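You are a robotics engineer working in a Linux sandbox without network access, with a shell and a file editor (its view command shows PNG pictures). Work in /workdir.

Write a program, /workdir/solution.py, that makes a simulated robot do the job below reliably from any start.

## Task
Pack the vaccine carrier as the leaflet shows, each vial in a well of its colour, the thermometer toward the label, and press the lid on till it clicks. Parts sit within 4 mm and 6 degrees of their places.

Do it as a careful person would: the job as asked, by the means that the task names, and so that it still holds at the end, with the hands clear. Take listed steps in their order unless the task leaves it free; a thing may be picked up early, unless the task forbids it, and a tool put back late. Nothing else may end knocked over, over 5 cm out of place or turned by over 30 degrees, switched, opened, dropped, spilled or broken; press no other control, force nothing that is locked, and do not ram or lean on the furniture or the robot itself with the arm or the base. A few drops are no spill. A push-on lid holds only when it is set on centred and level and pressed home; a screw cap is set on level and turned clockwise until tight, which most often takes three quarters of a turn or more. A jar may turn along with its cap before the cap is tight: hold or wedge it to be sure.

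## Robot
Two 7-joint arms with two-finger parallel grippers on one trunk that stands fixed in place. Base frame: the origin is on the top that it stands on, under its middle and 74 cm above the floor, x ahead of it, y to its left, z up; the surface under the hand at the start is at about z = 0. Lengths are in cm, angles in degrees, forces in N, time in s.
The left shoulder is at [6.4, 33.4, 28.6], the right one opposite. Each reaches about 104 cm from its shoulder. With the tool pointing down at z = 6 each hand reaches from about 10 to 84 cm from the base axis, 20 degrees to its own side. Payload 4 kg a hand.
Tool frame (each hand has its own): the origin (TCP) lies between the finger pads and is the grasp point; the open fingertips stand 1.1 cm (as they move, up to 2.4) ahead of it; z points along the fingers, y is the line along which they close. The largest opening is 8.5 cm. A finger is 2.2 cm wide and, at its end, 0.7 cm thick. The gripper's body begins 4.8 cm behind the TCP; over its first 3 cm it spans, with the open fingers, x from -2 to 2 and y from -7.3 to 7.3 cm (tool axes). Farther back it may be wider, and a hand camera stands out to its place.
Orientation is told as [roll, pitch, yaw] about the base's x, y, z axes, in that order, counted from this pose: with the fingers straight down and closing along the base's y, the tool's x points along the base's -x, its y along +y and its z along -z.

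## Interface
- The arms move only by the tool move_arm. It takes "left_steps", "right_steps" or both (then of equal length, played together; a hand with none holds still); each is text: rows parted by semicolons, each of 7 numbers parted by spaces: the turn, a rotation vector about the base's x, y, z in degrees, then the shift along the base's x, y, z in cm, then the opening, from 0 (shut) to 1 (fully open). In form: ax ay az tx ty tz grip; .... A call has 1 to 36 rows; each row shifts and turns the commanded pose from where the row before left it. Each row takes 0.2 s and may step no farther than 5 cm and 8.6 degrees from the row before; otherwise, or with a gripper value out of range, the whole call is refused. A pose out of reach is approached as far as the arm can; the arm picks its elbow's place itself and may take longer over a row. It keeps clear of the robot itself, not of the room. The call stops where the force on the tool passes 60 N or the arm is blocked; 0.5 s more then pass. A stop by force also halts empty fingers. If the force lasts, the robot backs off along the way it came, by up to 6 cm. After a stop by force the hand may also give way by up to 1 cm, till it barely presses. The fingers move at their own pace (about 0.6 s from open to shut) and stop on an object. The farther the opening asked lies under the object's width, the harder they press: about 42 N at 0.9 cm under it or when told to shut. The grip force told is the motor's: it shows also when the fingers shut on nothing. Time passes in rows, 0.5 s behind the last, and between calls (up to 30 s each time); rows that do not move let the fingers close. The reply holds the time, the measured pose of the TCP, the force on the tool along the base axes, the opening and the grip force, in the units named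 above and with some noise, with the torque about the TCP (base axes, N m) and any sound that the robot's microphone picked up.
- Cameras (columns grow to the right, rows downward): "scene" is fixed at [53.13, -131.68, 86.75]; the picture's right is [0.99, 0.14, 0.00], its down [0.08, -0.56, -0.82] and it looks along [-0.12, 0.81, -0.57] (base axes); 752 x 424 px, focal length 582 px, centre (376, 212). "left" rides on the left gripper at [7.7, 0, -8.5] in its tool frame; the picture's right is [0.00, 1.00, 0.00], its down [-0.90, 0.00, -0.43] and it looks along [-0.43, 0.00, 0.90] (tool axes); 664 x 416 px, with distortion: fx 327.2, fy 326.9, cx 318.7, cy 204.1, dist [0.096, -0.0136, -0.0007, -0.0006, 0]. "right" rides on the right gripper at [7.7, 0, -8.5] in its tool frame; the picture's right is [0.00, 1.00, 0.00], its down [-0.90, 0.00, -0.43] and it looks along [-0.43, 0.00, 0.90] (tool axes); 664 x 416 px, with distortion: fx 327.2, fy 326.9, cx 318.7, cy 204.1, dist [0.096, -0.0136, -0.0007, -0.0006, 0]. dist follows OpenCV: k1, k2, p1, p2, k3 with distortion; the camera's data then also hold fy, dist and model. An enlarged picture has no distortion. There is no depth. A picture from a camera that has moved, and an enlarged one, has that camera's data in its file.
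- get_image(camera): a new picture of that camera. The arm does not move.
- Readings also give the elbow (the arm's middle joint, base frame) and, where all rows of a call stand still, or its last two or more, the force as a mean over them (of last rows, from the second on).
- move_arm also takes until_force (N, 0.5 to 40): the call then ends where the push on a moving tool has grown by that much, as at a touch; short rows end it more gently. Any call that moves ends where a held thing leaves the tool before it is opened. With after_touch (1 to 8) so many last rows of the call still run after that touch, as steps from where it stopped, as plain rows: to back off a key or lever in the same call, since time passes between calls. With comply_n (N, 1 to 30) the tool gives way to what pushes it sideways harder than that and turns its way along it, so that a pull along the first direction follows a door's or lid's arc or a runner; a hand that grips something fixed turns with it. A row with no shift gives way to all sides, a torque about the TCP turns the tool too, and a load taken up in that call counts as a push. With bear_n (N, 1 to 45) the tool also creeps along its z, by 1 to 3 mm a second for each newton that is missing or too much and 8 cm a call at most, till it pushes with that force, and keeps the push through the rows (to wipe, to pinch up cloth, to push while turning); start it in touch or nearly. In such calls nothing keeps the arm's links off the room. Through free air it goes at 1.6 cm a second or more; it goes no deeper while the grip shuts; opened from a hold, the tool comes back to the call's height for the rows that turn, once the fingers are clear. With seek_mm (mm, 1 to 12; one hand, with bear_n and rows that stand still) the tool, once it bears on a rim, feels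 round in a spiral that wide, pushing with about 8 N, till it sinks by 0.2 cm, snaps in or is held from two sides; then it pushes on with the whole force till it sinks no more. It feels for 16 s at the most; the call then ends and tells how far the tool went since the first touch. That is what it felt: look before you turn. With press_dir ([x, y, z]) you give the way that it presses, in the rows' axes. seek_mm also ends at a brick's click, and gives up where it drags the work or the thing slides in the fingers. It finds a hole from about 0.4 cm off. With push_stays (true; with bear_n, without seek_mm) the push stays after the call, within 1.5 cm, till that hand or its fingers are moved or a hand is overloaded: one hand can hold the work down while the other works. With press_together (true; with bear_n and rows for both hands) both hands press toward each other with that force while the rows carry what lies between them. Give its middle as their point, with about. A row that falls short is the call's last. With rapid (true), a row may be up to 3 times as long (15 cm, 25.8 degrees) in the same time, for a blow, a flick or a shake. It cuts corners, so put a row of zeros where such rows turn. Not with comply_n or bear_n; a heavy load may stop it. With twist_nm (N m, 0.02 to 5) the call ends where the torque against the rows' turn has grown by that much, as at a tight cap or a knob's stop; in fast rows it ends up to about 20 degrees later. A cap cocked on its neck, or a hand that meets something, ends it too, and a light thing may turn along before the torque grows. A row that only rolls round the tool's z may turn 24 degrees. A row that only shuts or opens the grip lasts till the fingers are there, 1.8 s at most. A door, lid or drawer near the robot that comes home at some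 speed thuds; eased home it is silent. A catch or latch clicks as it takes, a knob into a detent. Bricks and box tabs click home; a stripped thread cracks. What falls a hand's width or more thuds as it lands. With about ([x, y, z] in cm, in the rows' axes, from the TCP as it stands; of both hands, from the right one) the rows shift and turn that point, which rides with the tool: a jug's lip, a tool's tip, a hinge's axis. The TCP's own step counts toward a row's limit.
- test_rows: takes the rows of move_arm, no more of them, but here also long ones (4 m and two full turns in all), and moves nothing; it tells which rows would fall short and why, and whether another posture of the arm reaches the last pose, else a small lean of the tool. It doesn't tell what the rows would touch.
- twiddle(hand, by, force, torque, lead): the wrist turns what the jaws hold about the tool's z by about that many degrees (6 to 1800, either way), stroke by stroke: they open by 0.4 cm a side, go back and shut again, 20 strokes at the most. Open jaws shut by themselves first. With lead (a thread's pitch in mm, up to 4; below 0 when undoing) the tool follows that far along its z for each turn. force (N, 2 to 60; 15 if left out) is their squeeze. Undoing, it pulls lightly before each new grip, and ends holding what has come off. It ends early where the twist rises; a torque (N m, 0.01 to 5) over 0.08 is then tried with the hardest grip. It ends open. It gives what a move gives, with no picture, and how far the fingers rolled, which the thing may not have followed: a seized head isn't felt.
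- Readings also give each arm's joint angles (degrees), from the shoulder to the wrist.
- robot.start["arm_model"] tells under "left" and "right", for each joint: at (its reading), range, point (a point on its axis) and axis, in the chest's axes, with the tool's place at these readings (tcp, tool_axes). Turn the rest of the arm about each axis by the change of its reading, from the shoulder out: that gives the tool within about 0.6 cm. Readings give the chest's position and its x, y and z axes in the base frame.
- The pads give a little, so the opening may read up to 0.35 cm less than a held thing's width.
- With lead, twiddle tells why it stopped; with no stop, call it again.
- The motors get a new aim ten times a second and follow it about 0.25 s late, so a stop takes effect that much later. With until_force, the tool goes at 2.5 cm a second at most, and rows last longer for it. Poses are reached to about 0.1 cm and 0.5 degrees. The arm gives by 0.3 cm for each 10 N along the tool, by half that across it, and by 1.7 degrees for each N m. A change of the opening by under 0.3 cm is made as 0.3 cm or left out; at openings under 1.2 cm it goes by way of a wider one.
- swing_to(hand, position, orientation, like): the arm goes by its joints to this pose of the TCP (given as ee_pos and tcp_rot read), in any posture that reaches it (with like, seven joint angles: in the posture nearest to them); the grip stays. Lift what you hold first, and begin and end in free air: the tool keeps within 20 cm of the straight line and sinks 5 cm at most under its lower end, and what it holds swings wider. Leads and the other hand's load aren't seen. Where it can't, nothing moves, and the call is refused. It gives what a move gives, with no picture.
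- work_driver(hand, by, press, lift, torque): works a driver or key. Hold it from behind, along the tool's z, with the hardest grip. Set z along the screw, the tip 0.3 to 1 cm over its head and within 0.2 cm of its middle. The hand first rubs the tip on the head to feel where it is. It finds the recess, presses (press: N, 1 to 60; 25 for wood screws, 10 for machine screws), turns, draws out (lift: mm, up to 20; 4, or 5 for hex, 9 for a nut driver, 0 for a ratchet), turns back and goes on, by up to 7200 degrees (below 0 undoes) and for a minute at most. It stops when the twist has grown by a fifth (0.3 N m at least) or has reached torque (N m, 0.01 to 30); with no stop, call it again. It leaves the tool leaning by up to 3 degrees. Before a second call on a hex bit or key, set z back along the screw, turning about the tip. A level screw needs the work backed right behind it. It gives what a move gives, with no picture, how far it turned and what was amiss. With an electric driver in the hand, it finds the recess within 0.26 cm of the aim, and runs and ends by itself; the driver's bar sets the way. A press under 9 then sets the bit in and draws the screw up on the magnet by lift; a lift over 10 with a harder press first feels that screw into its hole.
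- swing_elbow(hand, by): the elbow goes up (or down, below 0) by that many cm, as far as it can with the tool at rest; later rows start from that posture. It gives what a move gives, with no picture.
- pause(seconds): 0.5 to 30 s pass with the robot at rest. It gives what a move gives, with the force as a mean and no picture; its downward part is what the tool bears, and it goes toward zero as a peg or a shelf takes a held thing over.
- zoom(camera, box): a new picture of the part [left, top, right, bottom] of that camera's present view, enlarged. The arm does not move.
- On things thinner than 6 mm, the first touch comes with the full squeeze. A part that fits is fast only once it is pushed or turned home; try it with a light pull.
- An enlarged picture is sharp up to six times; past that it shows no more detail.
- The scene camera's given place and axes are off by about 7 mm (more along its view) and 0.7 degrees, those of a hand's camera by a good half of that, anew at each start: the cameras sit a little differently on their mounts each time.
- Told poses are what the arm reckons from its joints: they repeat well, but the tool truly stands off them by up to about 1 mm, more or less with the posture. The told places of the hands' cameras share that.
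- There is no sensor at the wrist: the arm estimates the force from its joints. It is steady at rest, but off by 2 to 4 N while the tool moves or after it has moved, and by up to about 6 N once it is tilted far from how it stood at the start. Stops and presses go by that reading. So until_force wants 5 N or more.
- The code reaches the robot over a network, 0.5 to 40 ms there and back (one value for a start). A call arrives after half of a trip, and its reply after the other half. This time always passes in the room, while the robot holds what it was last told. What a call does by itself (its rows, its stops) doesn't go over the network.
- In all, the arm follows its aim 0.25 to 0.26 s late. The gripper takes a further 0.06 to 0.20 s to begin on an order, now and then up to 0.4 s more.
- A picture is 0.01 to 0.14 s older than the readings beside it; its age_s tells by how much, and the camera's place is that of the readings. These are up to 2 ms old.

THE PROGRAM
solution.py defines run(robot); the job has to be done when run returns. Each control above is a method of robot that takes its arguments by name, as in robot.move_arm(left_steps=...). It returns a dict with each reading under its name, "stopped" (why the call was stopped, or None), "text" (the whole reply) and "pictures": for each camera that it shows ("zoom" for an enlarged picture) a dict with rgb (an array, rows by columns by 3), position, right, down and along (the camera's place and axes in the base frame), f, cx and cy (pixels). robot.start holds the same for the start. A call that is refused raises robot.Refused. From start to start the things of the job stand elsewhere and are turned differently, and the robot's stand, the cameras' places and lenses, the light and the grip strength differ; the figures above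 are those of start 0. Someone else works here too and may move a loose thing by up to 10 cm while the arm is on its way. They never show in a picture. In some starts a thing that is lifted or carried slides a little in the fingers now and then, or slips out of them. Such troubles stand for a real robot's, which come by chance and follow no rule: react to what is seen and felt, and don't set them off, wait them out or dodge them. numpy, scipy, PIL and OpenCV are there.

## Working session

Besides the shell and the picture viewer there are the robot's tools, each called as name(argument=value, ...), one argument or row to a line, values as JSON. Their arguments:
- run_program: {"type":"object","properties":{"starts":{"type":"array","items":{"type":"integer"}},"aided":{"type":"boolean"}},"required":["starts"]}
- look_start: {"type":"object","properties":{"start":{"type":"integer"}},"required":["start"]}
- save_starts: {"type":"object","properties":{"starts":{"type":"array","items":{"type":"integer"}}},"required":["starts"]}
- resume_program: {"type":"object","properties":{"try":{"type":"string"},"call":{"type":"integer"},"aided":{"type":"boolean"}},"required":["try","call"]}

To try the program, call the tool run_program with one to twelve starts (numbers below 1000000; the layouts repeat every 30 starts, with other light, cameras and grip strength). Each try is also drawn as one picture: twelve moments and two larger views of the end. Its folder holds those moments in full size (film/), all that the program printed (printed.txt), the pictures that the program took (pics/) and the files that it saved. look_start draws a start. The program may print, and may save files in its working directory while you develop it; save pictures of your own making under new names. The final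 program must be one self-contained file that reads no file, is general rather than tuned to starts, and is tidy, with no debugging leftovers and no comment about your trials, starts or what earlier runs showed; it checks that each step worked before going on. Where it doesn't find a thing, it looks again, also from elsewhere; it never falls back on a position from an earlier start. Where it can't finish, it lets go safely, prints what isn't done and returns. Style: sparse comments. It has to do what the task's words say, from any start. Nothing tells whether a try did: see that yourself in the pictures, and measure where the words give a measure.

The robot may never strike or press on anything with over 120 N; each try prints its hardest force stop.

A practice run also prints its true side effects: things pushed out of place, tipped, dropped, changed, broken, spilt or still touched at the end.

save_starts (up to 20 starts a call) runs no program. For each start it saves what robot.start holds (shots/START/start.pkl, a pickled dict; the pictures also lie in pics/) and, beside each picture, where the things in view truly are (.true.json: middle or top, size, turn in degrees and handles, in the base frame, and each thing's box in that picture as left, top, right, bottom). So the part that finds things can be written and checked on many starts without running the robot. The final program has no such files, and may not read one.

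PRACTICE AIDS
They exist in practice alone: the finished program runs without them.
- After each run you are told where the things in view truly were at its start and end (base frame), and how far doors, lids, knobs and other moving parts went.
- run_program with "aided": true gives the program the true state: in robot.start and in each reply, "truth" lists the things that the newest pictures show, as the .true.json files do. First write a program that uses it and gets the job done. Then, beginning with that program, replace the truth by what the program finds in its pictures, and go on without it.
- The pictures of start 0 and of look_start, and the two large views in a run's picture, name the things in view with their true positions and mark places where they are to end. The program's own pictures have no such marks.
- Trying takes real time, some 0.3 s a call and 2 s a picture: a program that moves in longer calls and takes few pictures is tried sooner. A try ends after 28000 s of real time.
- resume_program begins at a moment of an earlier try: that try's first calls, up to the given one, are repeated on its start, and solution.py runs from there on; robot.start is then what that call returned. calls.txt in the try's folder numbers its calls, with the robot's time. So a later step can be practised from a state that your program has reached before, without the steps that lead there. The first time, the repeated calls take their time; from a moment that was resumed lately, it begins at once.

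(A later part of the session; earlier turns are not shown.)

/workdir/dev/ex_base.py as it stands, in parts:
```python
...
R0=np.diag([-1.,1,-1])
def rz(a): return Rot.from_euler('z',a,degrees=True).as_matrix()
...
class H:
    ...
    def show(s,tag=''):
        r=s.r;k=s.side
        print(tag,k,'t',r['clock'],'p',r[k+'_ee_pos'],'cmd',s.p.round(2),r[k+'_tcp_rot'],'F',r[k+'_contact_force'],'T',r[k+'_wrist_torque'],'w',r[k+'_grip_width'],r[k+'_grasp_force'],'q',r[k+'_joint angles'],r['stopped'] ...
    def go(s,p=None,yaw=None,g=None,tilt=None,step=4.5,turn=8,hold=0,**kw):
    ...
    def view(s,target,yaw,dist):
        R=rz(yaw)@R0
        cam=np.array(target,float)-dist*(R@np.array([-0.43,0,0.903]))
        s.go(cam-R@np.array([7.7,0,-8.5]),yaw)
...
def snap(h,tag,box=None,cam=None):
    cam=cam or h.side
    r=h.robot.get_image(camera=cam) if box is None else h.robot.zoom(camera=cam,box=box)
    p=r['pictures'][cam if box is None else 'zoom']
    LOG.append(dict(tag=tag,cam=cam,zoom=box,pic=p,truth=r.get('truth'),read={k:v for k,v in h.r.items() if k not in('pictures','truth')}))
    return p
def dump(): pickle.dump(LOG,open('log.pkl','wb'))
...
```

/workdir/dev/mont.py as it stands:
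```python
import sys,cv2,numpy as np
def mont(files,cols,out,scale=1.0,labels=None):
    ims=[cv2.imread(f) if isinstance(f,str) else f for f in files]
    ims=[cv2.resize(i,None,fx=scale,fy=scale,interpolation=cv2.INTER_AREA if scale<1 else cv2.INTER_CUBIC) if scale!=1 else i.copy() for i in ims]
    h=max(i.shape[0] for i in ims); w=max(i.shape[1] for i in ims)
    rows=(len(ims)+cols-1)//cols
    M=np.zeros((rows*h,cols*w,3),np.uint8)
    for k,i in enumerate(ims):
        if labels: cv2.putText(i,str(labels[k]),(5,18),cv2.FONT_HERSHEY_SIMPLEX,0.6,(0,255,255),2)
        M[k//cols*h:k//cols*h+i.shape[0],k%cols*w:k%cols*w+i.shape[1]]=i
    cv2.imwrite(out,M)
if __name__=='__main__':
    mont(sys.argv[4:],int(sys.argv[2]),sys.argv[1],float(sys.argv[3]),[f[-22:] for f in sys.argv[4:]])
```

```bash
cd /workdir; head -c 2500 runs/005_start3/printed.txt; ls runs/005_start3 runs/005_start3/pics | head -30; head -12 runs/005_start3/calls.txt; ls
```

```text
/workdir/runs/005_start3 ['.link', 'solution.py', 'printed.txt', 'pics']
 left t 2.3 p [29.98, 22.07, 44.95] cmd [30. 22. 45.] [0.2, 0.0, 60.2] F [1.0, -0.7, 0.1] T [0.25, 0.06, 0.2] w 8.53 0.1 q [21.9, -6.1, -2.0, 86.0, -0.2, 100.2, 95.8] None
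clock: 2.3
left_ee_pos: [29.98, 22.07, 44.95]
left_tcp_rot: [0.2, 0.0, 60.2]
left_contact_force: [1.0, -0.7, 0.1]
left_wrist_torque: [0.25, 0.06, 0.2]
left_grip_width: 8.53
left_grasp_force: 0.1
left_joint angles: [21.9, -6.1, -2.0, 86.0, -0.2, 100.2, 95.8]
left_elbow: [2.0, 35.2, 70.42]
right_ee_pos: [44.49, -31.28, 37.17]
right_tcp_rot: [0.0, -0.1, 0.0]
right_contact_force: [-0.4, 0.4, -0.5]
right_wrist_torque: [-0.11, -0.06, -0.01]
right_grip_width: 8.53
right_grasp_force: 0.0
right_joint angles: [-48.5, 28.1, -82.7, 82.3, 28.0, 93.2, 148.5]
right_elbow: [18.0, -48.2, 66.02]
left joints allow a turn about the tool's z of: [80.0, -270.0]
chest position: [0.0, -0.02, 28.57]
chest axes: [[1.0, 0.0001, 0.0], [-0.0001, 1.0, 0.0], [0.0, 0.0, 1.0]] ['stopped', 'text', 'clock', 'left_ee_pos', 'left_tcp_rot', 'left_contact_force', 'left_wrist_torque', 'left_grip_width', 'left_grasp_force', 'left_joint angles', 'left_elbow', 'right_ee_pos', 'right_tcp_rot', 'right_contact_force', 'right_wrist_torque', 'right_grip_width', 'right_grasp_force', 'right_joint angles', 'right_elbow', "left joints allow a turn about the tool's z of", 'chest position', 'chest axes', 'truth', 'pictures'] [] 1.0898196697235107
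 right t 4.6 p [42.71, -30.38, 36.24] cmd [ 42. -30.  36.] [-0.2, -0.2, 62.2] F [0.3, 0.5, -1.0] T [-0.12, -0.07, 0.02] w 8.53 0.0 q [-38.8, 56.7, -121.5, 87.0, 53.8, 117.4, 175.2] None
 right t 5.8 p [40.48, -25.33, 33.62] cmd [ 35.79 -15.29  28.4 ] [-0.4, -0.2, 76.6] F [-1.9, 0.7, 0.0] T [-0.2, -0.55, 0.08] w 8.53 0.0 q [-30.4, 60.8, -124.7, 93.8, 54.6, 117.5, 175.0] None
pic 0.6827752590179443
 right t 6.5 p [40.37, -25.17, 33.62] cmd [35.79 -6.71 28.4 ] [-0.4, -0.2, 77.1] F [-0.3, -1.2, -1.2] T [0.04, -0.26, 0.12] w 8.53 0.1 q [-30.2, 60.8, -124.7, 93.9, 54.5, 117.4, 175.2] None
pic 0.5156095027923584
 right t 7.3 p [40.29, -25.18, 33.51] cmd [27.21 -6.71 28.4 ] [-0.4, -0.2, 77.6] F [-0.5, 0.5, -1.5] T [-0.12, -0.36, 0.14] w 8.53 0.1 q [-30.2, 60.9, -124.8, 94.2, 54.5, 117.4, 175.4] None
pic 0.4324355125427246
 right t 10.3 p [46.99, -27.0, 28.16] cmd [33.96 -8.54 22.98] [-0.5, -0.1, -12.6] F [-2.2, 0.9, 0.2] T [-0.4, -0.4, 0.07] w 8.53 0.0 q [-37.5, 49.4, -95.8, 90.7, 49.5, 94.4, 110.6] None
pic 0.5646097660064697
 right runs/005_start3:
calls.txt
film
film.png
log.pkl
pics
printed.txt
solution.py

runs/005_start3/pics:
000_left.json
000_left.png
000_right.json
000_right.png
000_scene.json
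000_scene.png
005_right.json
005_right.png
007_right.json
007_right.png
009_right.json
009_right.png
011_right.json
011_right.png
014_right.json
014_right.png
015_zoom.json
015_zoom.png
018_right.json
018_right.png
1 2.3 s move_arm
2 4.6 s move_arm
3 5.8 s move_arm
4 5.8 s get_image
5 6.5 s move_arm
6 6.6 s get_image
7 7.3 s move_arm
8 7.3 s get_image
9 10.3 s move_arm
10 10.3 s get_image
11 13.3 s move_arm
12 13.3 s get_image
dev
pics
runs
shots
solution.py
start0
```

View /workdir/runs/005_start3/film.png

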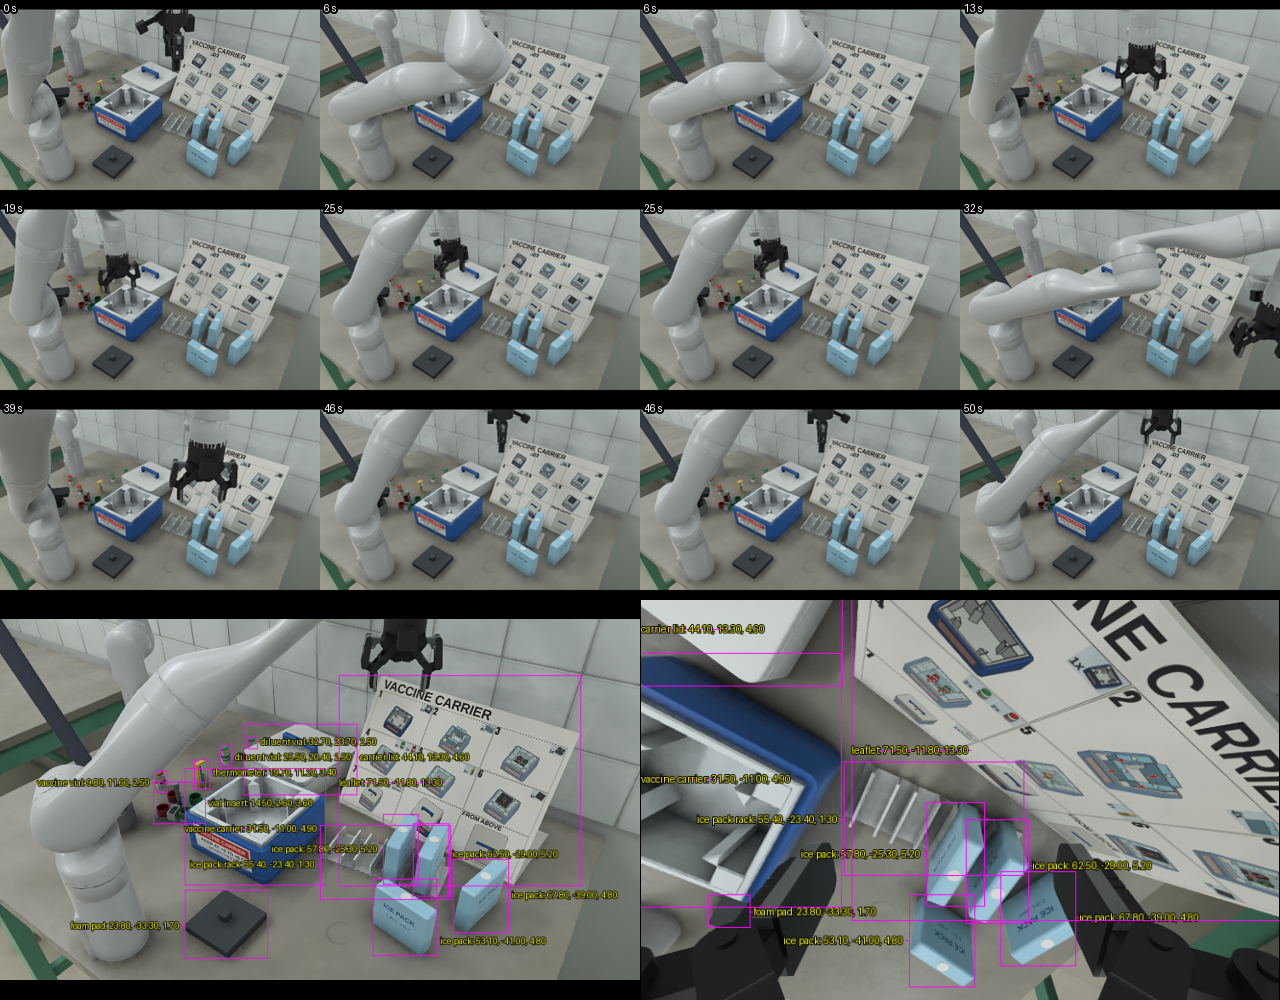

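```bash
cd /workdir/dev; cat >> ex_base.py <<'E'
SH={'left':np.array([6.4,33.4,28.57]),'right':np.array([6.4,-33.4,28.57])}
def azim(side,p): d=np.array(p)-SH[side]; return np.degrees(np.arctan2(d[1],d[0]))
def canon(side,p,yaw):
    d=np.array(p)-SH[side]; a=azim(side,p); r=np.hypot(d[0],d[1]); h=d[2]+30.95; D=np.hypot(r,h)
    l1,l2=42.08,31.43
    q4=np.degrees(np.arccos(np.clip((D*D-l1*l1-l2*l2)/(2*l1*l2),-1,1)))
    q2=90-np.degrees(np.arctan2(h,r))-np.degrees(np.arccos(np.clip((D*D+l1*l1-l2*l2)/(2*l1*D),-1,1)))
    sg=1 if side=='right' else -1
    return [sg*a,q2,0,q4,0,180-q2-q4,sg*((yaw-a)%360-180)]
def swing(h,p,yaw):
    q=canon(h.side,p,yaw)
    h.r=h.robot.swing_to(hand=h.side,position=[float(x) for x in p],orientation=[0,0,float((yaw+180)%360-180)],like=[float(x) for x in q])
    a=azim(h.side,p)
    h.p=np.array(p,float);h.yaw=a+(yaw-a)%360;h.R=rz(yaw)@R0;h.tilt=np.zeros(3)
    print('like',np.round(q,1));h.show('swung')
E
cat > ex1.py <<'E'
def run(robot):
    L=H(robot,'left');R=H(robot,'right')
    swing(L,[30,22,45],60)
    swing(R,[42,-30,36],270)
    c=[31.5,-11,8]
    for yaw,d in[(315,32),(225,32),(135,32),(135,26),(225,26)]:
        R.view(c,yaw,d);R.show();snap(R,'carrier')
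    snap(R,'carrierz',[120,60,520,330])
    R.go([30,-10,25],180)
    for yaw,d in[(225,22),(160,22),(110,22)]:
        R.view([14.5,2.6,3],yaw,d);R.show();snap(R,'insert');snap(R,'insertz',[190,110,450,290])
    R.go([30,0,25],180)
    for yaw in(180,130):
        R.view([19.7,11.2,4],yaw,22);R.show();snap(R,'thermo');snap(R,'thermoz',[220,140,420,270])
    R.go([40,-10,30],180)
    for yaw in(135,225):
        R.view([53.1,-41,8],yaw,24);R.show();snap(R,'pack');snap(R,'packz',[170,100,470,300])
    R.go([35,-30,30],135)
    R.view([23.8,-33.3,2],180,24);R.show();snap(R,'foam');snap(R,'foamz',[170,100,470,300])
    R.go([40,-10,30],135)
    for yaw in(90,135):
        R.view([44.1,13.3,7],yaw,30);R.show();snap(R,'lid')
    R.go([45,-30,30],90)
    R.go([42,-52,26],80)
    sc=robot.start['pictures']['scene']
    d=R.p+[0,0,9]-sc['position'];z=d@sc['along'];u=sc['cx']+sc['f']*(d@sc['right'])/z;v=sc['cy']+sc['f']*(d@sc['down'])/z
    print(u,v)
    box=[int(u-130),max(0,int(v-110)),int(u+130),int(v+110)]
    for g in (1,0.5,0.3,0.1):
        R.go(g=g,hold=3);R.show();snap(R,'hand',box,'scene');snap(R,'fing')
    R.go(yaw=170,g=0.4);snap(R,'hand',box,'scene')
    dump()
E
cat ex_base.py ex1.py > ../solution.py
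```

```text
(no output)
```

run_program(
  starts=[3],
  aided=true,
)

```text
start 3: the program ran to its end; ended at 70 s after 62 calls; force stops 0; side effects: none; picture: runs/006_start3/film.png
truly, at the start (base frame, cm): ice pack middle [67.8, -39.0, 4.8], turned -148.0 degrees; ice pack middle [53.1, -41.0, 4.8], turned -54.0 degrees; ice pack middle [57.8, -25.3, 5.2], turned 52.0 degrees; ice pack middle [62.5, -29.0, 5.2], turned 52.0 degrees; vial insert middle [14.5, 2.6, 3.6], turned -22.0 degrees; vaccine vial middle [9.8, 11.6, 2.5], turned 162.0 degrees; vaccine vial middle [4.2, 22.2, 2.5], turned -133.0 degrees; diluent vial middle [32.7, 23.7, 2.5], turned -35.0 degrees; diluent vial middle [25.5, 20.4, 2.5], turned 32.0 degrees; thermometer middle [19.7, 11.2, 3.4], turned 41.0 degrees; foam pad middle [23.8, -33.3, 1.7], turned 45.0 degrees; carrier lid middle [44.1, 13.3, 4.6], turned -53.0 degrees; ice pack rack middle [55.4, -23.4, 1.3], turned -38.0 degrees; vaccine carrier middle [31.5, -11.0, 4.9], turned -45.0 degrees; leaflet middle [71.5, -11.8, 13.3], turned -50.0 degrees
truly, at the end (base frame, cm): ice pack middle [67.8, -39.0, 4.8], turned -148.0 degrees; ice pack middle [53.1, -41.0, 4.8], turned -54.0 degrees; ice pack middle [57.8, -25.3, 5.2], turned 52.0 degrees; ice pack middle [62.5, -29.0, 5.2], turned 52.0 degrees; vial insert middle [14.5, 2.6, 3.6], turned -22.0 degrees; vaccine vial middle [9.8, 11.6, 2.5], turned 162.0 degrees; vaccine vial middle [4.2, 22.2, 2.5], turned -133.0 degrees; diluent vial middle [32.7, 23.7, 2.5], turned -35.0 degrees; diluent vial middle [25.5, 20.4, 2.5], turned 32.0 degrees; thermometer middle [19.7, 11.2, 3.4], turned 41.0 degrees; foam pad middle [23.8, -33.3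, 1.7], turned 45.0 degrees; carrier lid middle [44.1, 13.3, 4.6], turned -53.0 degrees; ice pack rack middle [55.4, -23.4, 1.3], turned -38.0 degrees
60.3, 24.0, -20.1, 112.0, 11.5, 46.0, -41.8] None
 right t 26.7 p [16.12, 2.04, 14.37] cmd [16.15  2.   14.37] [-0.2, -0.2, 159.7] F [-2.2, 1.4, -0.7] T [-0.26, -0.07, 0.19] w 8.53 0.0 q [70.6, 20.4, -3.7, 115.9, 1.6, 43.5, -95.6] None
 right t 28.7 p [15.08, 1.01, 14.35] cmd [15.1   0.95 14.37] [-0.1, -0.1, 109.9] F [-0.3, 2.0, -0.6] T [-0.23, -0.01, 0.23] w 8.53 0.0 q [81.4, 19.0, 8.3, 118.4, -3.9, 42.8, -140.8] None
 right t 32.5 p [21.52, 11.27, 15.3] cmd [21.46 11.2  15.37] [0.0, -0.1, -179.9] F [-0.7, 1.8, -2.2] T [-0.4, -0.25, 0.1] w 8.53 0.1 q [67.9, 30.9, -3.7, 95.2, 2.2, 54.0, -72.4] None
 right t 34.5 p [20.92, 9.95, 15.45] cmd [20.83  9.85 15.37] [0.1, 0.0, 129.9] F [-2.1, 0.6, -2.3] T [-0.16, -0.17, 0.01] w 8.53 0.1 q [77.0, 29.0, 9.3, 98.3, -5.7, 53.3, -115.5] None
 right t 39.7 p [54.99, -42.77, 21.18] cmd [ 54.95 -42.85  21.17] [-0.1, 0.0, 135.0] F [0.1, 0.2, -1.7] T [-0.23, -0.01, 0.2] w 8.53 0.0 q [-13.8, 30.4, -3.6, 83.6, 1.9, 66.0, -35.1] None
 right t 42.7 p [55.01, -39.09, 21.18] cmd [ 54.95 -39.15  21.17] [-0.1, 0.0, -134.8] F [-0.1, -0.9, -1.9] T [-0.14, -0.15, 0.08] w 8.53 0.1 q [-23.6, 32.5, -26.6, 84.1, 15.0, 67.1, 39.9] None
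 right t 48.1 p [26.51, -33.32, 15.16] cmd [ 26.42 -33.3   15.17] [0.2, -0.1, -179.8] F [-1.4, 0.7, -0.8] T [-0.07, -0.15, 0.3] w 8.53 0.0 q [-13.5, 1.7, -12.7, 139.7, 0.8, 38.8, 0.3] None
 right t 52.4 p [44.2, 8.1, 25.7] cmd [44.1   8.1  25.59] [-0.1, 0.0, 90.0] F [-1.8, -1.1, -2.1] T [-0.18, -0.41, 0.05] w 8.53 0.1 q [47.9, 36.7, 1.7, 63.7, -1.0, 79.6, -136.3] None
 right t 54.3 p [47.83, 9.6, 25.68] cmd [47.78  9.62 25.59] [0.1, 0.0, 135.0] F [-1.1, 0.0, -1.0] T [-0.24, -0.36, 0.06] w 8.53 0.1 q [42.3, 42.9, -7.3, 52.6, 5.0, 84.9, -93.2] None
430.00424711175214 236.8091862809332
 right t 61.2 p [42.08, -52.01, 26.1] cmd [ 42. -52.  26.] [-0.1, -0.1, 80.2] F [-0.5, 1.3, -1.2] T [-0.23, -0.07, 0.07] w 8.53 0.0 q [-12.5, 16.3, 20.4, 96.9, -6.2, 67.9, -65.3] None
 right t 63.0 p [42.08, -52.01, 26.08] cmd [ 42. -52.  26.] [-0.1, -0.1, 80.2] F [-0.5, 1.2, -1.1] T [-0.23, -0.09, 0.05] w 4.25 0.0 q [-12.5, 16.3, 20.4, 96.9, -6.2, 67.9, -65.3] None
 right t 64.8 p [42.08, -52.01, 26.08] cmd [ 42. -52.  26.] [-0.1, -0.1, 80.2] F [-0.5, 1.2, -1.2] T [-0.21, -0.08, 0.09] w 2.55 0.0 q [-12.5, 16.3, 20.4, 96.9, -6.2, 67.9, -65.3] None
 right t 66.6 p [42.08, -52.01, 26.07] cmd [ 42. -52.  26.] [-0.1, -0.1, 80.2] F [-0.5, 1.2, -1.2] T [-0.22, -0.11, 0.05] w 0.93 0.1 q [-12.5, 16.3, 20.4, 96.9, -6.2, 67.9, -65.3] None
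```

```bash
cd /workdir/dev; head -c 1300 ../runs/006_start3/printed.txt; cat > lg.py <<'E'
import pickle,sys,cv2,numpy as np
from mont import mont
def load(run): return pickle.load(open(f'/workdir/runs/{run}/log.pkl','rb'))
def show(run,tags,cols,out,scale=1,idx=None):
    L=load(run)
    sel=[(i,e) for i,e in enumerate(L) if (e['tag'] in tags if idx is None else i in idx)]
    mont([e['pic']['rgb'][...,::-1] for i,e in sel],cols,out,scale,[f"{i} {e['tag']}" for i,e in sel])
E
python3 -c "
from lg import *
show('006_start3',['carrier','carrierz'],2,'m1.png')
show('006_start3',['insertz','thermoz','packz','foamz'],2,'m2.png')
show('006_start3',['hand','fing'],3,'m3.png',0.7)
"
```

```text
like [ 25.8  -6.4   0.   86.2   0.  100.2  94.2]
swung left t 3.0 p [29.93, 22.03, 45.0] cmd [30. 22. 45.] [-0.3, -0.1, 59.9] F [0.7, -1.2, 0.4] T [0.23, 0.2, 0.02] w 8.53 0.1 q [22.2, -6.4, -1.9, 86.3, -0.1, 99.9, 96.0] None
like [ 5.5  6.2  0.  90.1  0.  83.7 84.5]
swung right t 7.4 p [42.0, -30.03, 35.99] cmd [ 42. -30.  36.] [-0.1, 0.3, -90.0] F [-1.5, 1.1, -0.9] T [-0.19, -0.37, 0.06] w 8.53 0.0 q [3.2, 6.8, -1.2, 89.5, -0.2, 83.9, 85.6] None
 right t 10.1 p [27.32, -6.7, 28.36] cmd [27.21 -6.71 28.4 ] [0.1, 0.0, -45.2] F [-1.2, -0.4, -1.5] T [0.01, -0.26, 0.09] w 8.53 0.0 q [28.7, 7.3, -24.9, 104.0, 3.3, 69.3, 80.2] None
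 right t 13.8 p [35.8, -6.65, 28.36] cmd [35.79 -6.71 28.4 ] [0.1, 0.1, -134.9] F [-1.9, 0.9, -2.5] T [-0.31, -0.32, 0.0] w 8.53 0.1 q [33.0, 14.2, -10.7, 94.9, 2.9, 71.1, 0.8] None
 right t 16.8 p [35.74, -15.26, 28.37] cmd [ 35.79 -15.29  28.4 ] [-0.3, 0.0, 134.8] F [-0.1, 0.3, -2.6] T [-0.26, 0.1, 0.21] w 8.53 0.1 q [33.2, 6.8, 3.0, 103.8, -0.5, 69.1, -75.3] None
 right t 17.7 p [33.91, -13.43, 22.99] cmd [ 33.96 -13.46  22.98] [-0.1, 0.0, 134.9] F [0.0, 0.6, -0.7] T [-0.16, 0.01, 0.1] w 8.53 0.0 q [35.8, 9.7, 1.1, 111.2, -0.3, 59.1, -79.6] None
 right t 20.7 p [33.92, -8.47, 22.91] cmd [33.96 -8.54 22.98] [0.1, 0.0, -135.0] F [-2.1, 0.5, -2.7] T [-0.18,
```

View /workdir/dev/m1.png

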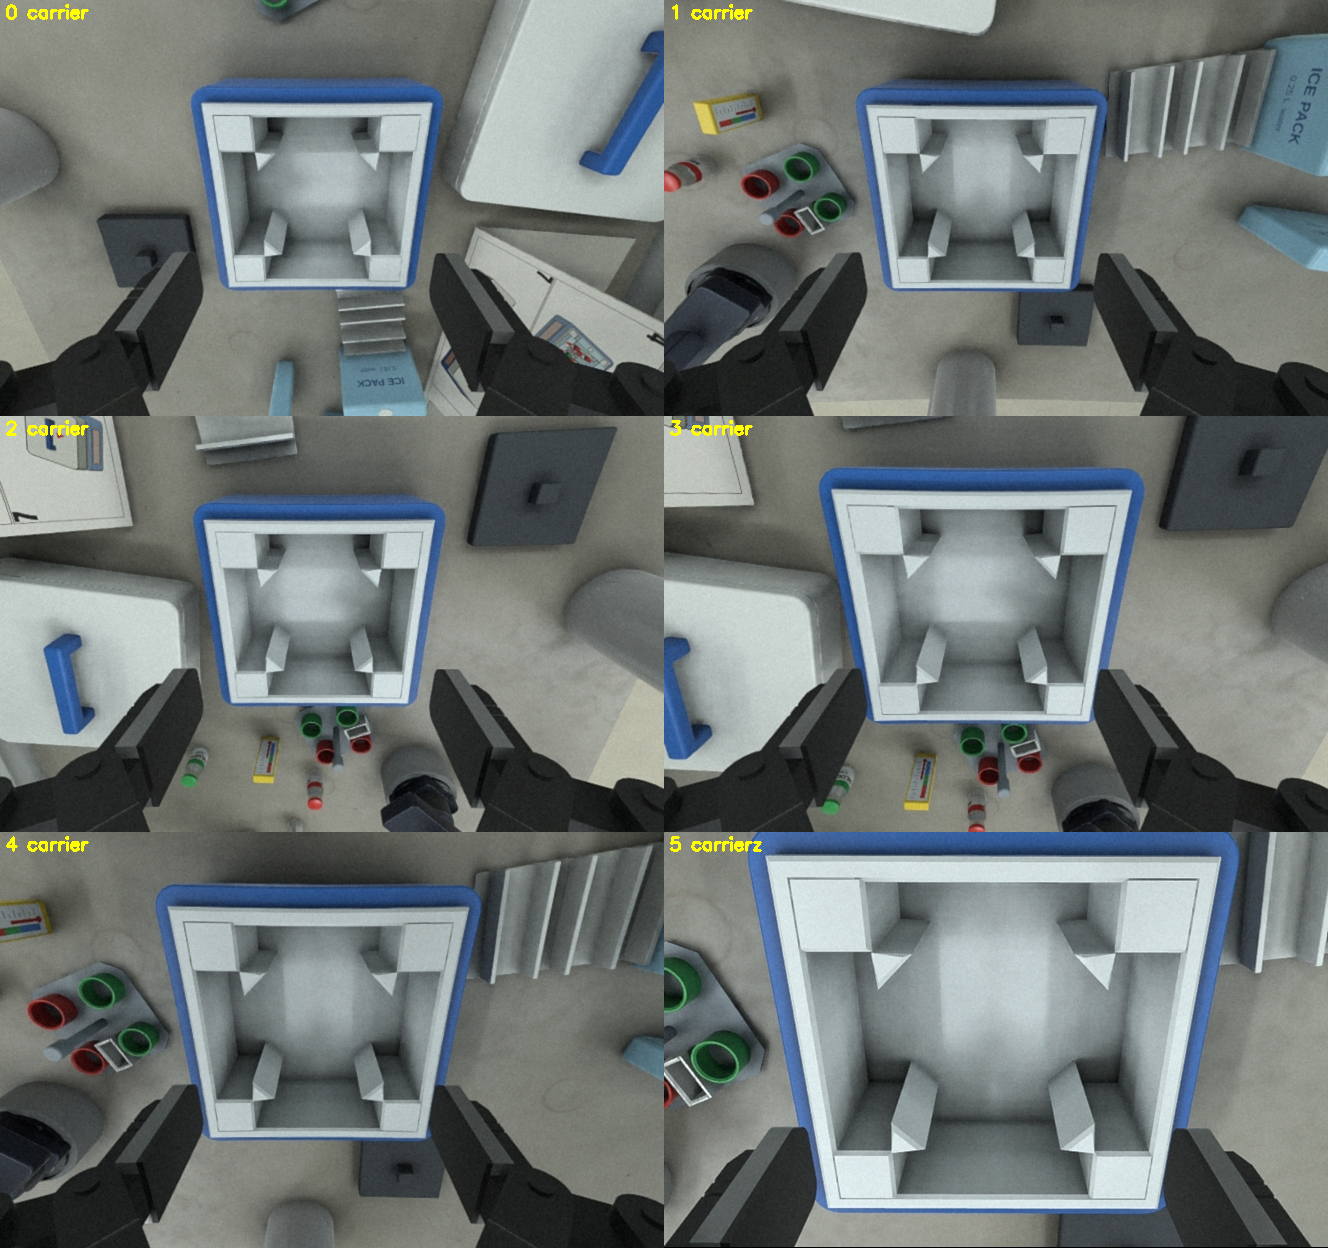

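View /workdir/dev/m2.png

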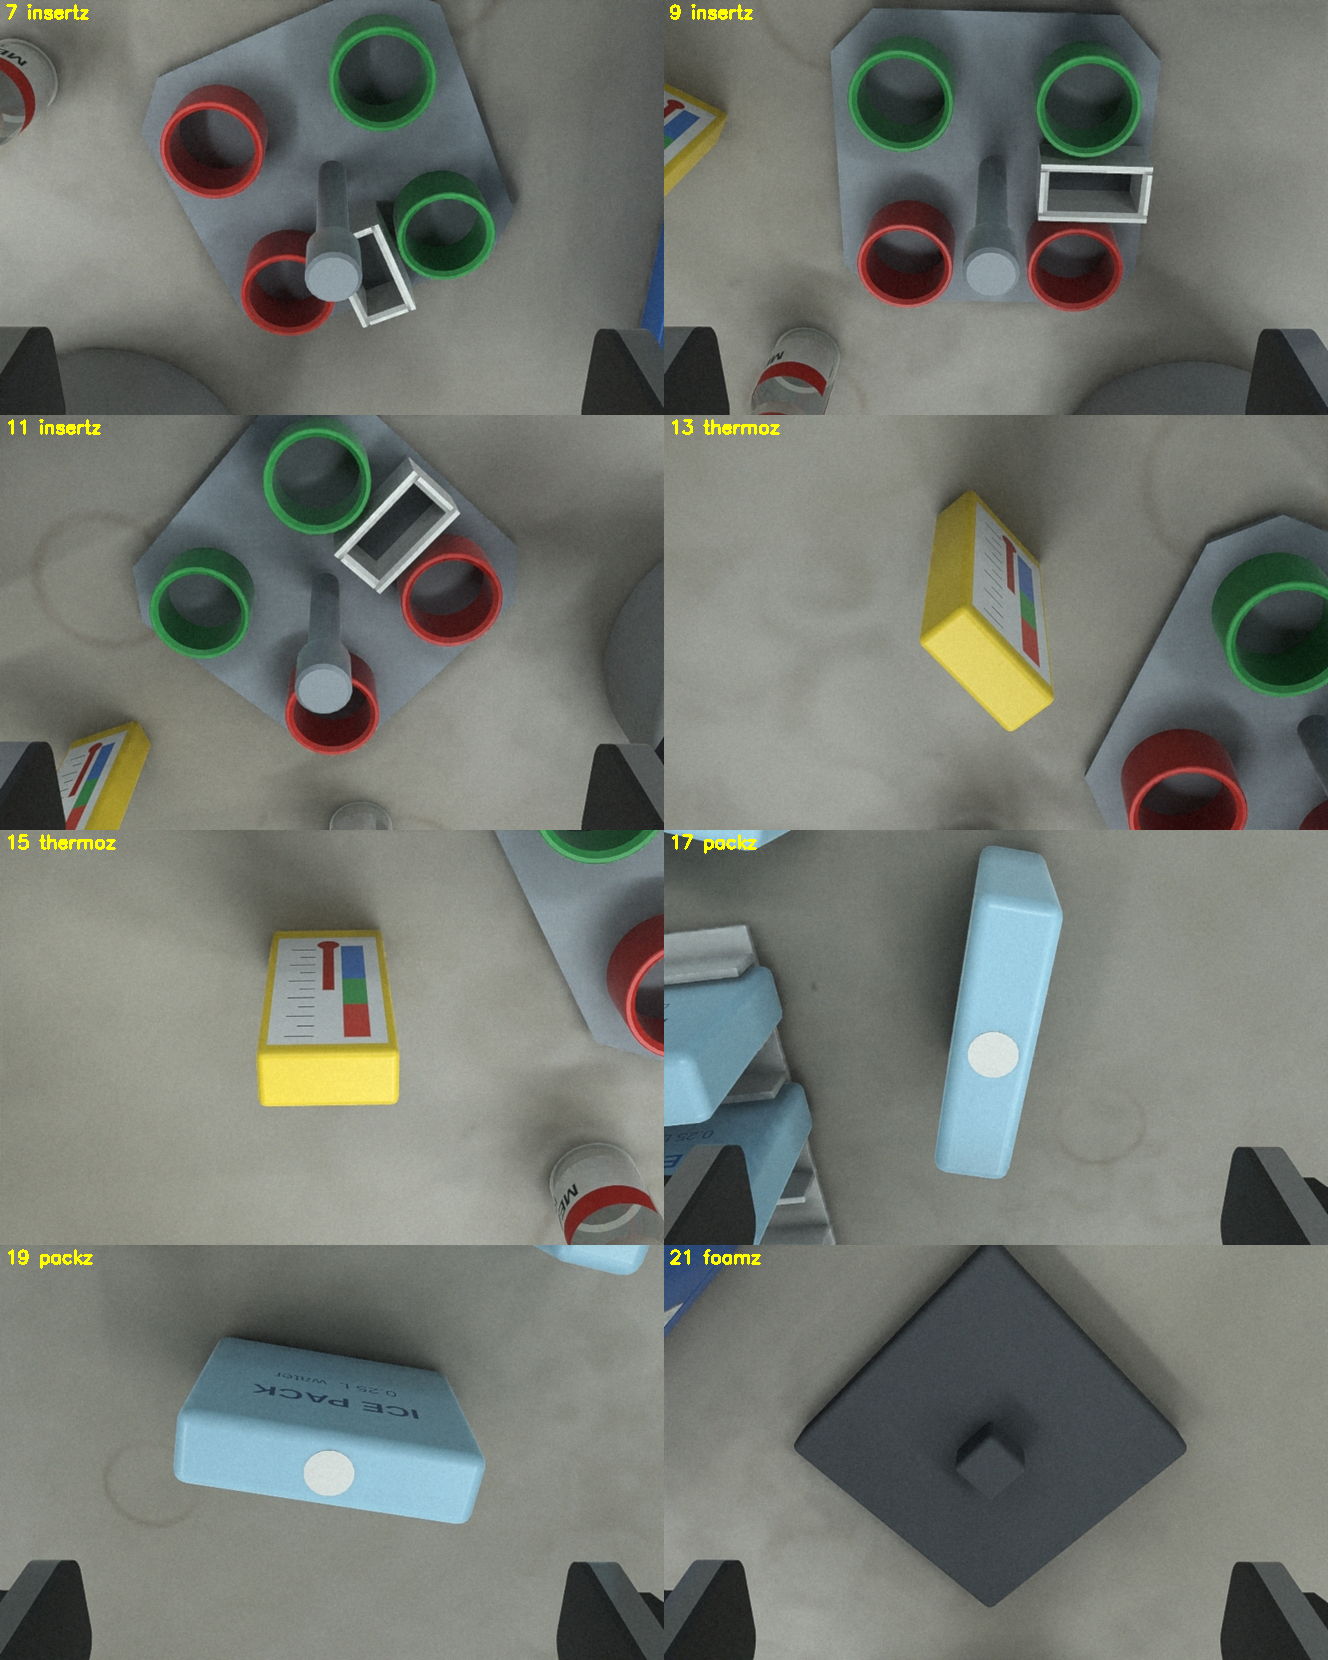

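View /workdir/dev/m3.png

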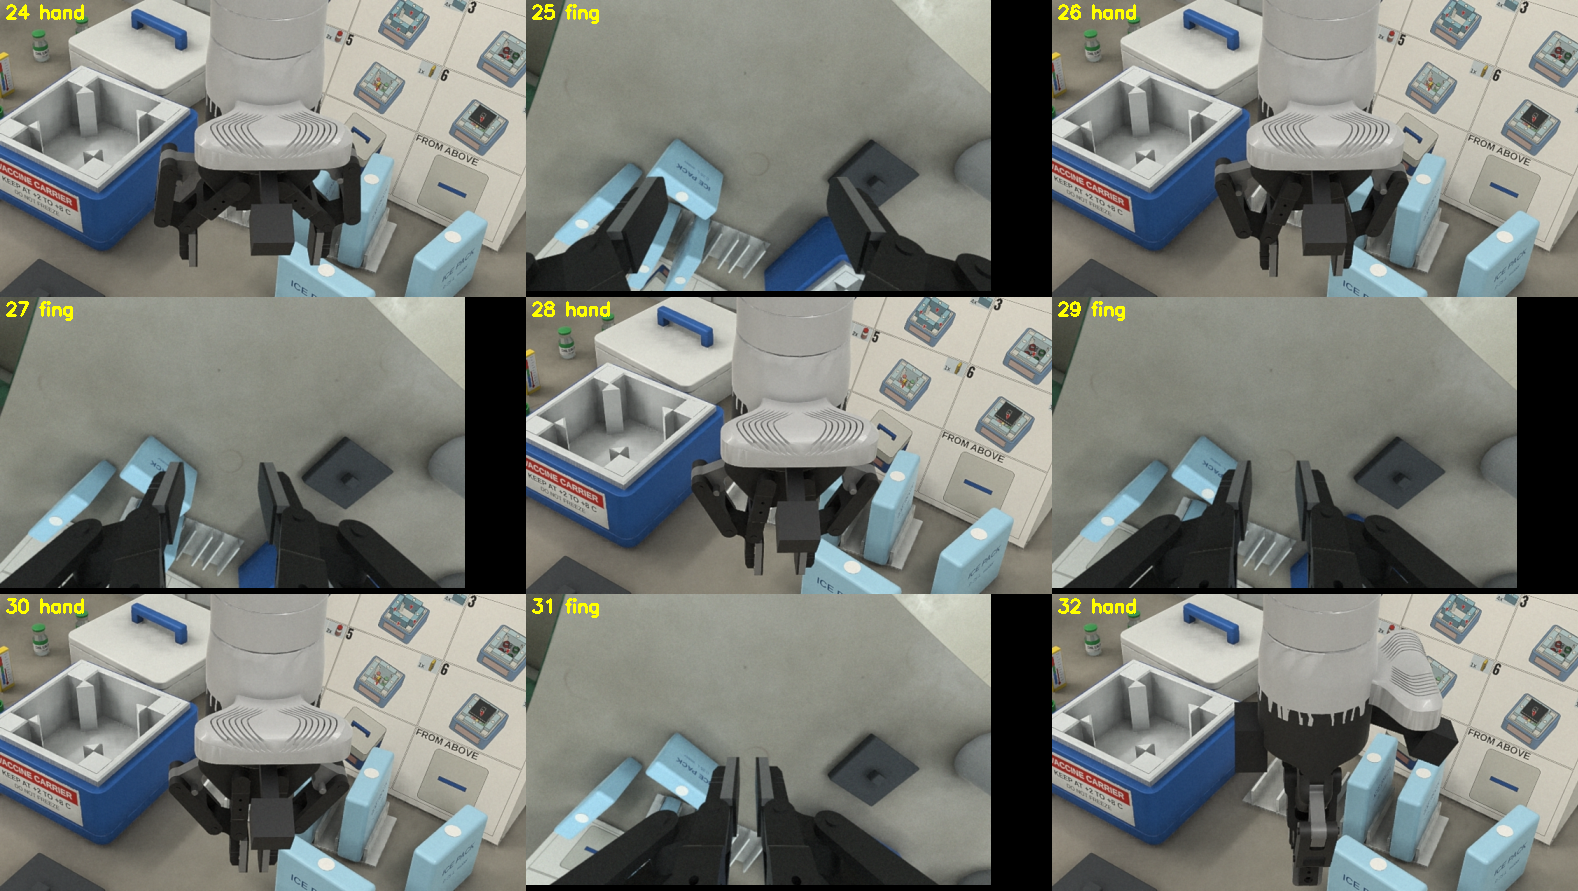

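```bash
cd /workdir/dev; cat > meas.py <<'E'
import numpy as np, cv2
from scipy.spatial.transform import Rotation as Rot
from scipy.optimize import least_squares
from scipy.ndimage import map_coordinates, gaussian_filter1d
from lg import load
from mont import mont
def rz(a): return Rot.from_euler('z',a,degrees=True).as_matrix()
class V:
    def __init__(s,p):
        s.rgb=p['rgb'];s.R=np.array([p['right'],p['down'],p['along']]);s.R=Rot.from_matrix(s.R).as_matrix();s.c=np.array(p['position'])
        s.f=np.array([p['f'],p.get('fy',p['f'])]);s.o=np.array([p['cx'],p['cy']]);s.d=p.get('dist',np.zeros(5));s.off=-0.5
        s.cal=np.zeros(6)
    def pose(s,cal=None):
        cal=s.cal if cal is None else cal
        return Rot.from_rotvec(cal[3:6],degrees=True).as_matrix()@s.R, s.c+cal[:3]@s.R
    def proj(s,P,cal=None):
        R,c=s.pose(cal);q=(np.atleast_2d(P)-c)@R.T;x=q[:,0]/q[:,2];y=q[:,1]/q[:,2];r=x*x+y*y;k1,k2,p1,p2,k3=s.d
        g=1+r*(k1+r*(k2+r*k3))
        return np.c_[x*g+2*p1*x*y+p2*(r+2*x*x),y*g+p1*(r+2*y*y)+2*p2*x*y]*s.f+s.o+s.off
    def ray(s,uv):
        K=np.array([[s.f[0],0,s.o[0]+s.off],[0,s.f[1],s.o[1]+s.off],[0,0,1]])
        n=cv2.undistortPoints(np.array(uv,float).reshape(-1,1,2),K,np.array(s.d,float)).reshape(-1,2)
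        R,c=s.pose();return c,np.c_[n,np.ones(len(n))]@R
    def onz(s,uv,z):
        c,d=s.ray(uv);return c+d*((z-c[2])/d[:,2])[:,None]
    def ortho(s,c,yaw,z,half,ppc):
        n=int(2*half*ppc);g=(np.arange(n)+.5)/ppc-half
        X,Y=np.meshgrid(g,-g);P=np.c_[X.ravel(),Y.ravel(),0*X.ravel()]@rz(yaw).T+[c[0],c[1],z]
        uv=s.proj(P).reshape(n,n,2).astype(np.float32)
        im=cv2.remap(s.rgb[...,::-1],uv[...,0],uv[...,1],cv2.INTER_CUBIC)
        for k in range(-int(half),int(half)+1):
            x=int((k+half)*ppc)
            for j in range(-int(half),int(half)+1):
                y=int((j+half)*ppc);cv2.drawMarker(im,(x,y),(0,255,255) if (k and j) else (255,0,255),cv2.MARKER_CROSS,4,1)
        return im
def tri(obs):
    A=np.zeros((3,3));b=np.zeros(3)
    for v,uv in obs:
        c,d=v.ray([uv]);d=d[0]/np.linalg.norm(d);M=np.eye(3)-np.outer(d,d);A+=M;b+=M@c
    return np.linalg.solve(A,b)
def edges(v,ch,P,T,N,reach,cal):
    u=v.proj(P,cal);t=v.proj(P+.05*T,cal)-u;t/=np.linalg.norm(t,axis=1)[:,None];n=np.c_[t[:,1],-t[:,0]]
    n*=np.sign(((v.proj(P+.05*N,cal)-u)*n).sum(1))[:,None]
    s=np.arange(-reach-2,reach+2.01,.5)
    pr=0
    for w in(-1,0,1):
        q=u[:,None]+s[None,:,None]*n[:,None]+w*t[:,None];pr=pr+map_coordinates(ch,[q[...,1],q[...,0]],order=1,mode='nearest')/3
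    g=-gaussian_filter1d(pr,1.5,axis=1,order=1)[:,3:-3];s=s[3:-3]
    k=np.clip(g[:,1:-1].argmax(1)+1,1,len(s)-2);i=np.arange(len(k));a,b,c=g[i,k-1],g[i,k],g[i,k+1]
    d=s[k]+.5*np.clip(.5*(a-c)/np.minimum(a-2*b+c,-1e-6),-1,1)
    h,w=ch.shape
    ok=(b>1.0)&(u[:,0]>3)&(u[:,0]<w-4)&(u[:,1]>3)&(u[:,1]<h-4)
    return u+d[:,None]*n,n,ok
def sq(h,z,lo,hi,n,out=1):
    P=[];T=[];N=[]
    for k in range(4):
        R=rz(90*k);t=np.linspace(lo,hi,n)
        P.append(np.c_[t,0*t+h,0*t+z]@R.T);T.append(np.tile(R[:,0],(n,1)));N.append(np.tile(out*R[:,1],(n,1)))
    return [np.concatenate(x) for x in(P,T,N)]
def cat(*a): return [np.concatenate(x) for x in zip(*a)]
E
cat > m_car.py <<'E'
from meas import *
import sys
L=load('006_start3');vs=[V(e['pic']) for e in L[:6]]
def model(x):
    a,b,c=x[9:12];z=9.7
    P,T,N=cat(sq(a,z,-9,9,30),sq(b,z,-4.8,4.8,20,-1),sq(c,z,6,8.2,6,-1),sq(c,z,-8.2,-6,6,-1))
    R=rz(x[8]);return P@R.T+[x[6],x[7],0],T@R.T,N@R.T
for off in(0,-.5):
  for v in vs: v.off=off
  x=np.r_[np.zeros(6),31.5,-11,-45,9.6,8.6,5.5]
  for reach in(8,5,3,2,2):
    P,T,N=model(x);M=[]
    for v in vs:
        m,n,ok=edges(v,v.rgb[...,0].astype(float),P,T,N,reach*v.f[0]/327,x[:6])
        toward=((v.c-P)*N).sum(1)
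        M.append((m,n,ok&((toward<0)|(np.arange(len(P))>=120))))
    def res(x):
        P=model(x)[0];return np.concatenate([(((v.proj(P,x[:6])-m)*n).sum(1))[ok] for v,(m,n,ok) in zip(vs,M)])
    s=least_squares(res,x,loss='cauchy',f_scale=max(.3,reach/6));x=s.x
  print(off,x.round(3),np.median(abs(s.fun)),len(s.fun))
  for v,(m,n,ok) in zip(vs,M):
    r=((v.proj(model(x)[0],x[:6])-m)*n).sum(1);print('  ',ok.sum(),np.median(abs(r[ok])).round(2),np.linalg.lstsq(n[ok&(abs(r)<1.5)],r[ok&(abs(r)<1.5)],rcond=None)[0].round(2))
np.save('cal3.npy',x[:6])
for v in vs: v.cal=x[:6]
mont([vs[5].ortho(x[6:8],x[8],9.7,11.5,34),vs[3].ortho(x[6:8],x[8],9.7,11.5,34)],2,'m1.png')
E
python3 m_car.py
```

```text
0 [ 4.6000e-02  3.6700e-01 -3.6100e-01  3.3000e-02 -8.5000e-02  4.6800e-01
  3.1402e+01 -1.0843e+01 -4.4755e+01  9.2710e+00  8.2590e+00  5.3190e+00] 0.12306364699275885 1308
   218 0.2 [-0.18  0.26]
   218 0.09 [ 0.02 -0.03]
   218 0.13 [0.1  0.11]
   218 0.13 [0.01 0.17]
   218 0.21 [ 0.13 -0.32]
   218 0.08 [-0.07 -0.07]
-0.5 [  0.075   0.379  -0.387  -0.056   0.055   0.231  31.399 -10.838 -45.003
   9.281   8.268   5.325] 0.11346949179851218 1308
   218 0.14 [-0.14  0.13]
   218 0.1 [-0.01 -0.11]
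   218 0.13 [0.11 0.08]
   218 0.1 [-0.05  0.14]
   218 0.2 [ 0.01 -0.43]
   218 0.09 [0.01 0.02]
```

View /workdir/dev/m1.png

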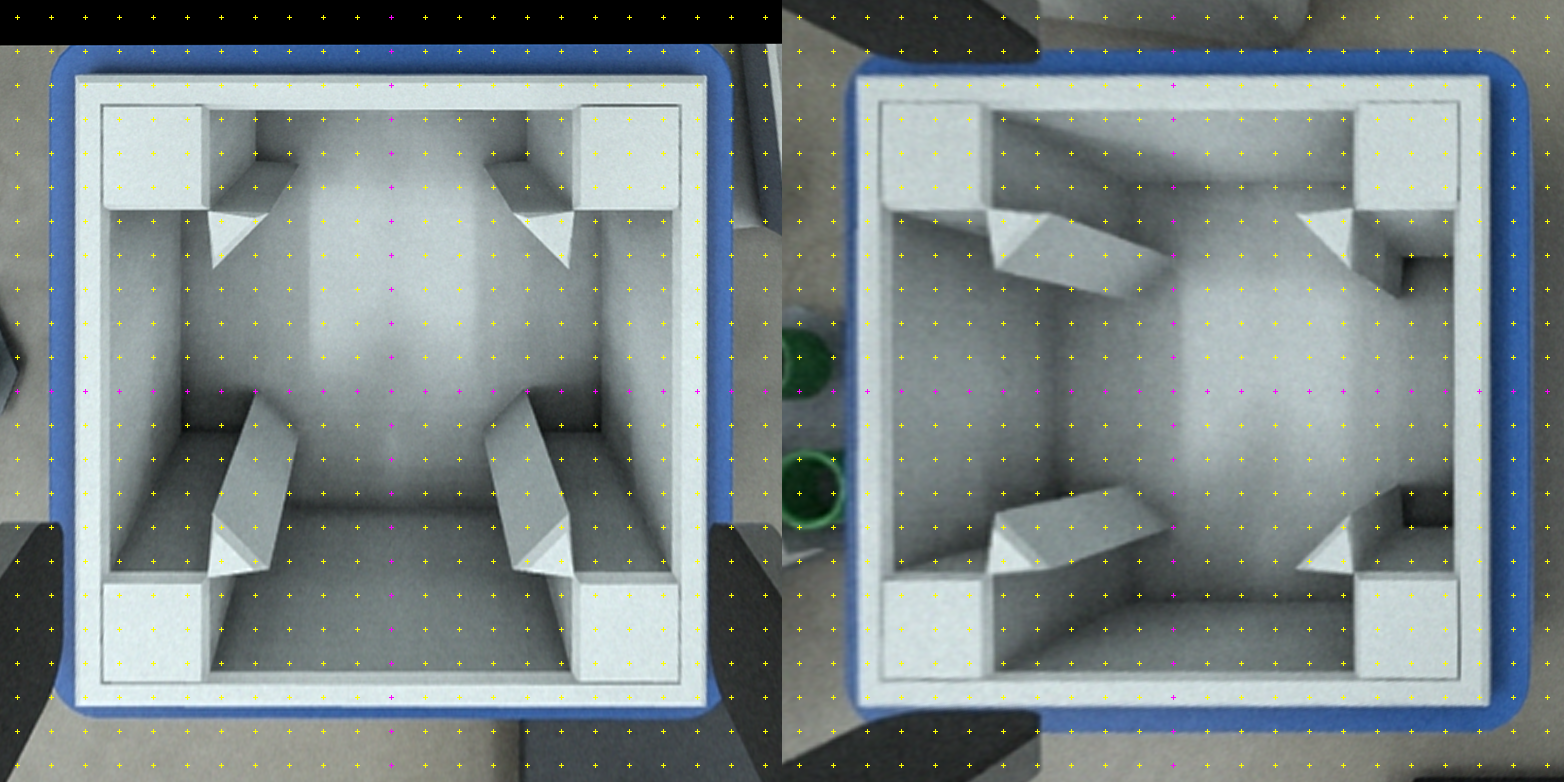

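```bash
cd /workdir/dev; cat > m_ins.py <<'E'
from meas import *
np.set_printoptions(suppress=True,precision=3,linewidth=150)
L=load('006_start3');vs=[V(e['pic']) for e in L]
cal=np.load('cal3.npy')
for v in vs: v.cal=cal
a,b,c=vs[7],vs[9],vs[11]
def o(k,x,y): return {7:(x,y),9:(x-664,y),11:(x,y-415)}[k]
pts={
'knob':[(333,276),(991,273),(324,688)],
'g_far':[(382,78),(901,100),(200,610)],
'g_near':[(444,229),(1088,105),(317,481)],
'r_far':[(212,148),(905,260),(331,706)],
'r_near':[(289,289),(1075,264),(451,596)],
'pk_out_g':[(415,308),(1153,168),(416,473)],
'pk_out_r':[(366,326),(1150,222),(459,513)],
'pk_in_g':[(378,226),(1040,165),(335,554)],
'pl1':[(159,76),(843,270),None],
'pl2':[(516,205),(1160,61),None],
'pl3':[None,(874,9),(133,568)],
'pl4':[None,(832,52),(141,624)],
}
R=rz(-22)
out={}
for k,p in pts.items():
    obs=[(vs[i],o(i,*q)) for i,q in zip((7,9,11),p) if q]
    X=tri(obs);out[k]=X
    print(k,X,(X-[14.5,2.6,0])@R,[np.round(v.proj(X)[0]-uv,1) for v,uv in obs])
cc=np.mean([out[k] for k in('g_far','g_near','r_far','r_near')],0);print(cc)
mont([b.ortho(cc,-22,z,6,55) for z in(0.4,cc[2],out['pk_out_g'][2],7.2)],2,'m1.png')
E
python3 m_ins.py
```

```text
knob [14.428  2.74   7.238] [-0.12   0.103  7.238] [array([ 0.4, -0.4]), array([ 0.3, -0.4]), array([0.5, 0.7])]
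g_far [17.945  4.254  2.134] [2.575 2.824 2.134] [array([ 0.9, -0.8]), array([ 0.5, -0.1]), array([0.8, 0.9])]
g_near [15.945 -0.718  1.957] [ 2.583 -2.535  1.957] [array([-0.,  1.]), array([-1.5, -0.8]), array([ 0.6, -0.3])]
r_far [12.929  6.235  1.923] [-2.819  2.782  1.923] [array([ 2.3, -2.7]), array([1.6, 0.2]), array([1.6, 2.3])]
r_near [10.941  1.212  1.936] [-2.78  -2.62   1.936] [array([ 0.2, -0.1]), array([-0.5,  0.9]), array([-0.1, -0.8])]
pk_out_g [13.513 -1.982  2.376] [ 0.802 -4.618  2.376] [array([-0.2, -0. ]), array([-0.1,  0.9]), array([-0.7, -0.9])]
pk_out_r [11.907 -1.381  2.435] [-0.913 -4.662  2.435] [array([0.1, 1.3]), array([-2.3, -0.3]), array([ 0.6, -1.2])]
pk_in_g [14.758  1.063  2.428] [ 0.815 -1.329  2.428] [array([ 0.6, -1.6]), array([2.2, 0.3]), array([0.1, 1.5])]
pl1 [12.973  8.705  1.006] [-3.703  5.088  1.006] [array([-1.4,  2.6]), array([-1.4, -2.2])]
pl2 [17.057 -2.753  0.847] [ 4.377 -4.006  0.847] [array([-10.8,  28. ]), array([-22.2, -25.2])]
pl3 [20.408  4.257  0.705] [4.857 3.75  0.705] [array([ 0.1, -0.2]), array([0.1, 0.1])]
pl4 [19.692  5.909  0.97 ] [3.574 5.013 0.97 ] [array([-0.5,  1.1]), array([-0.5, -1. ])]
[14.44   2.746  1.987]
```

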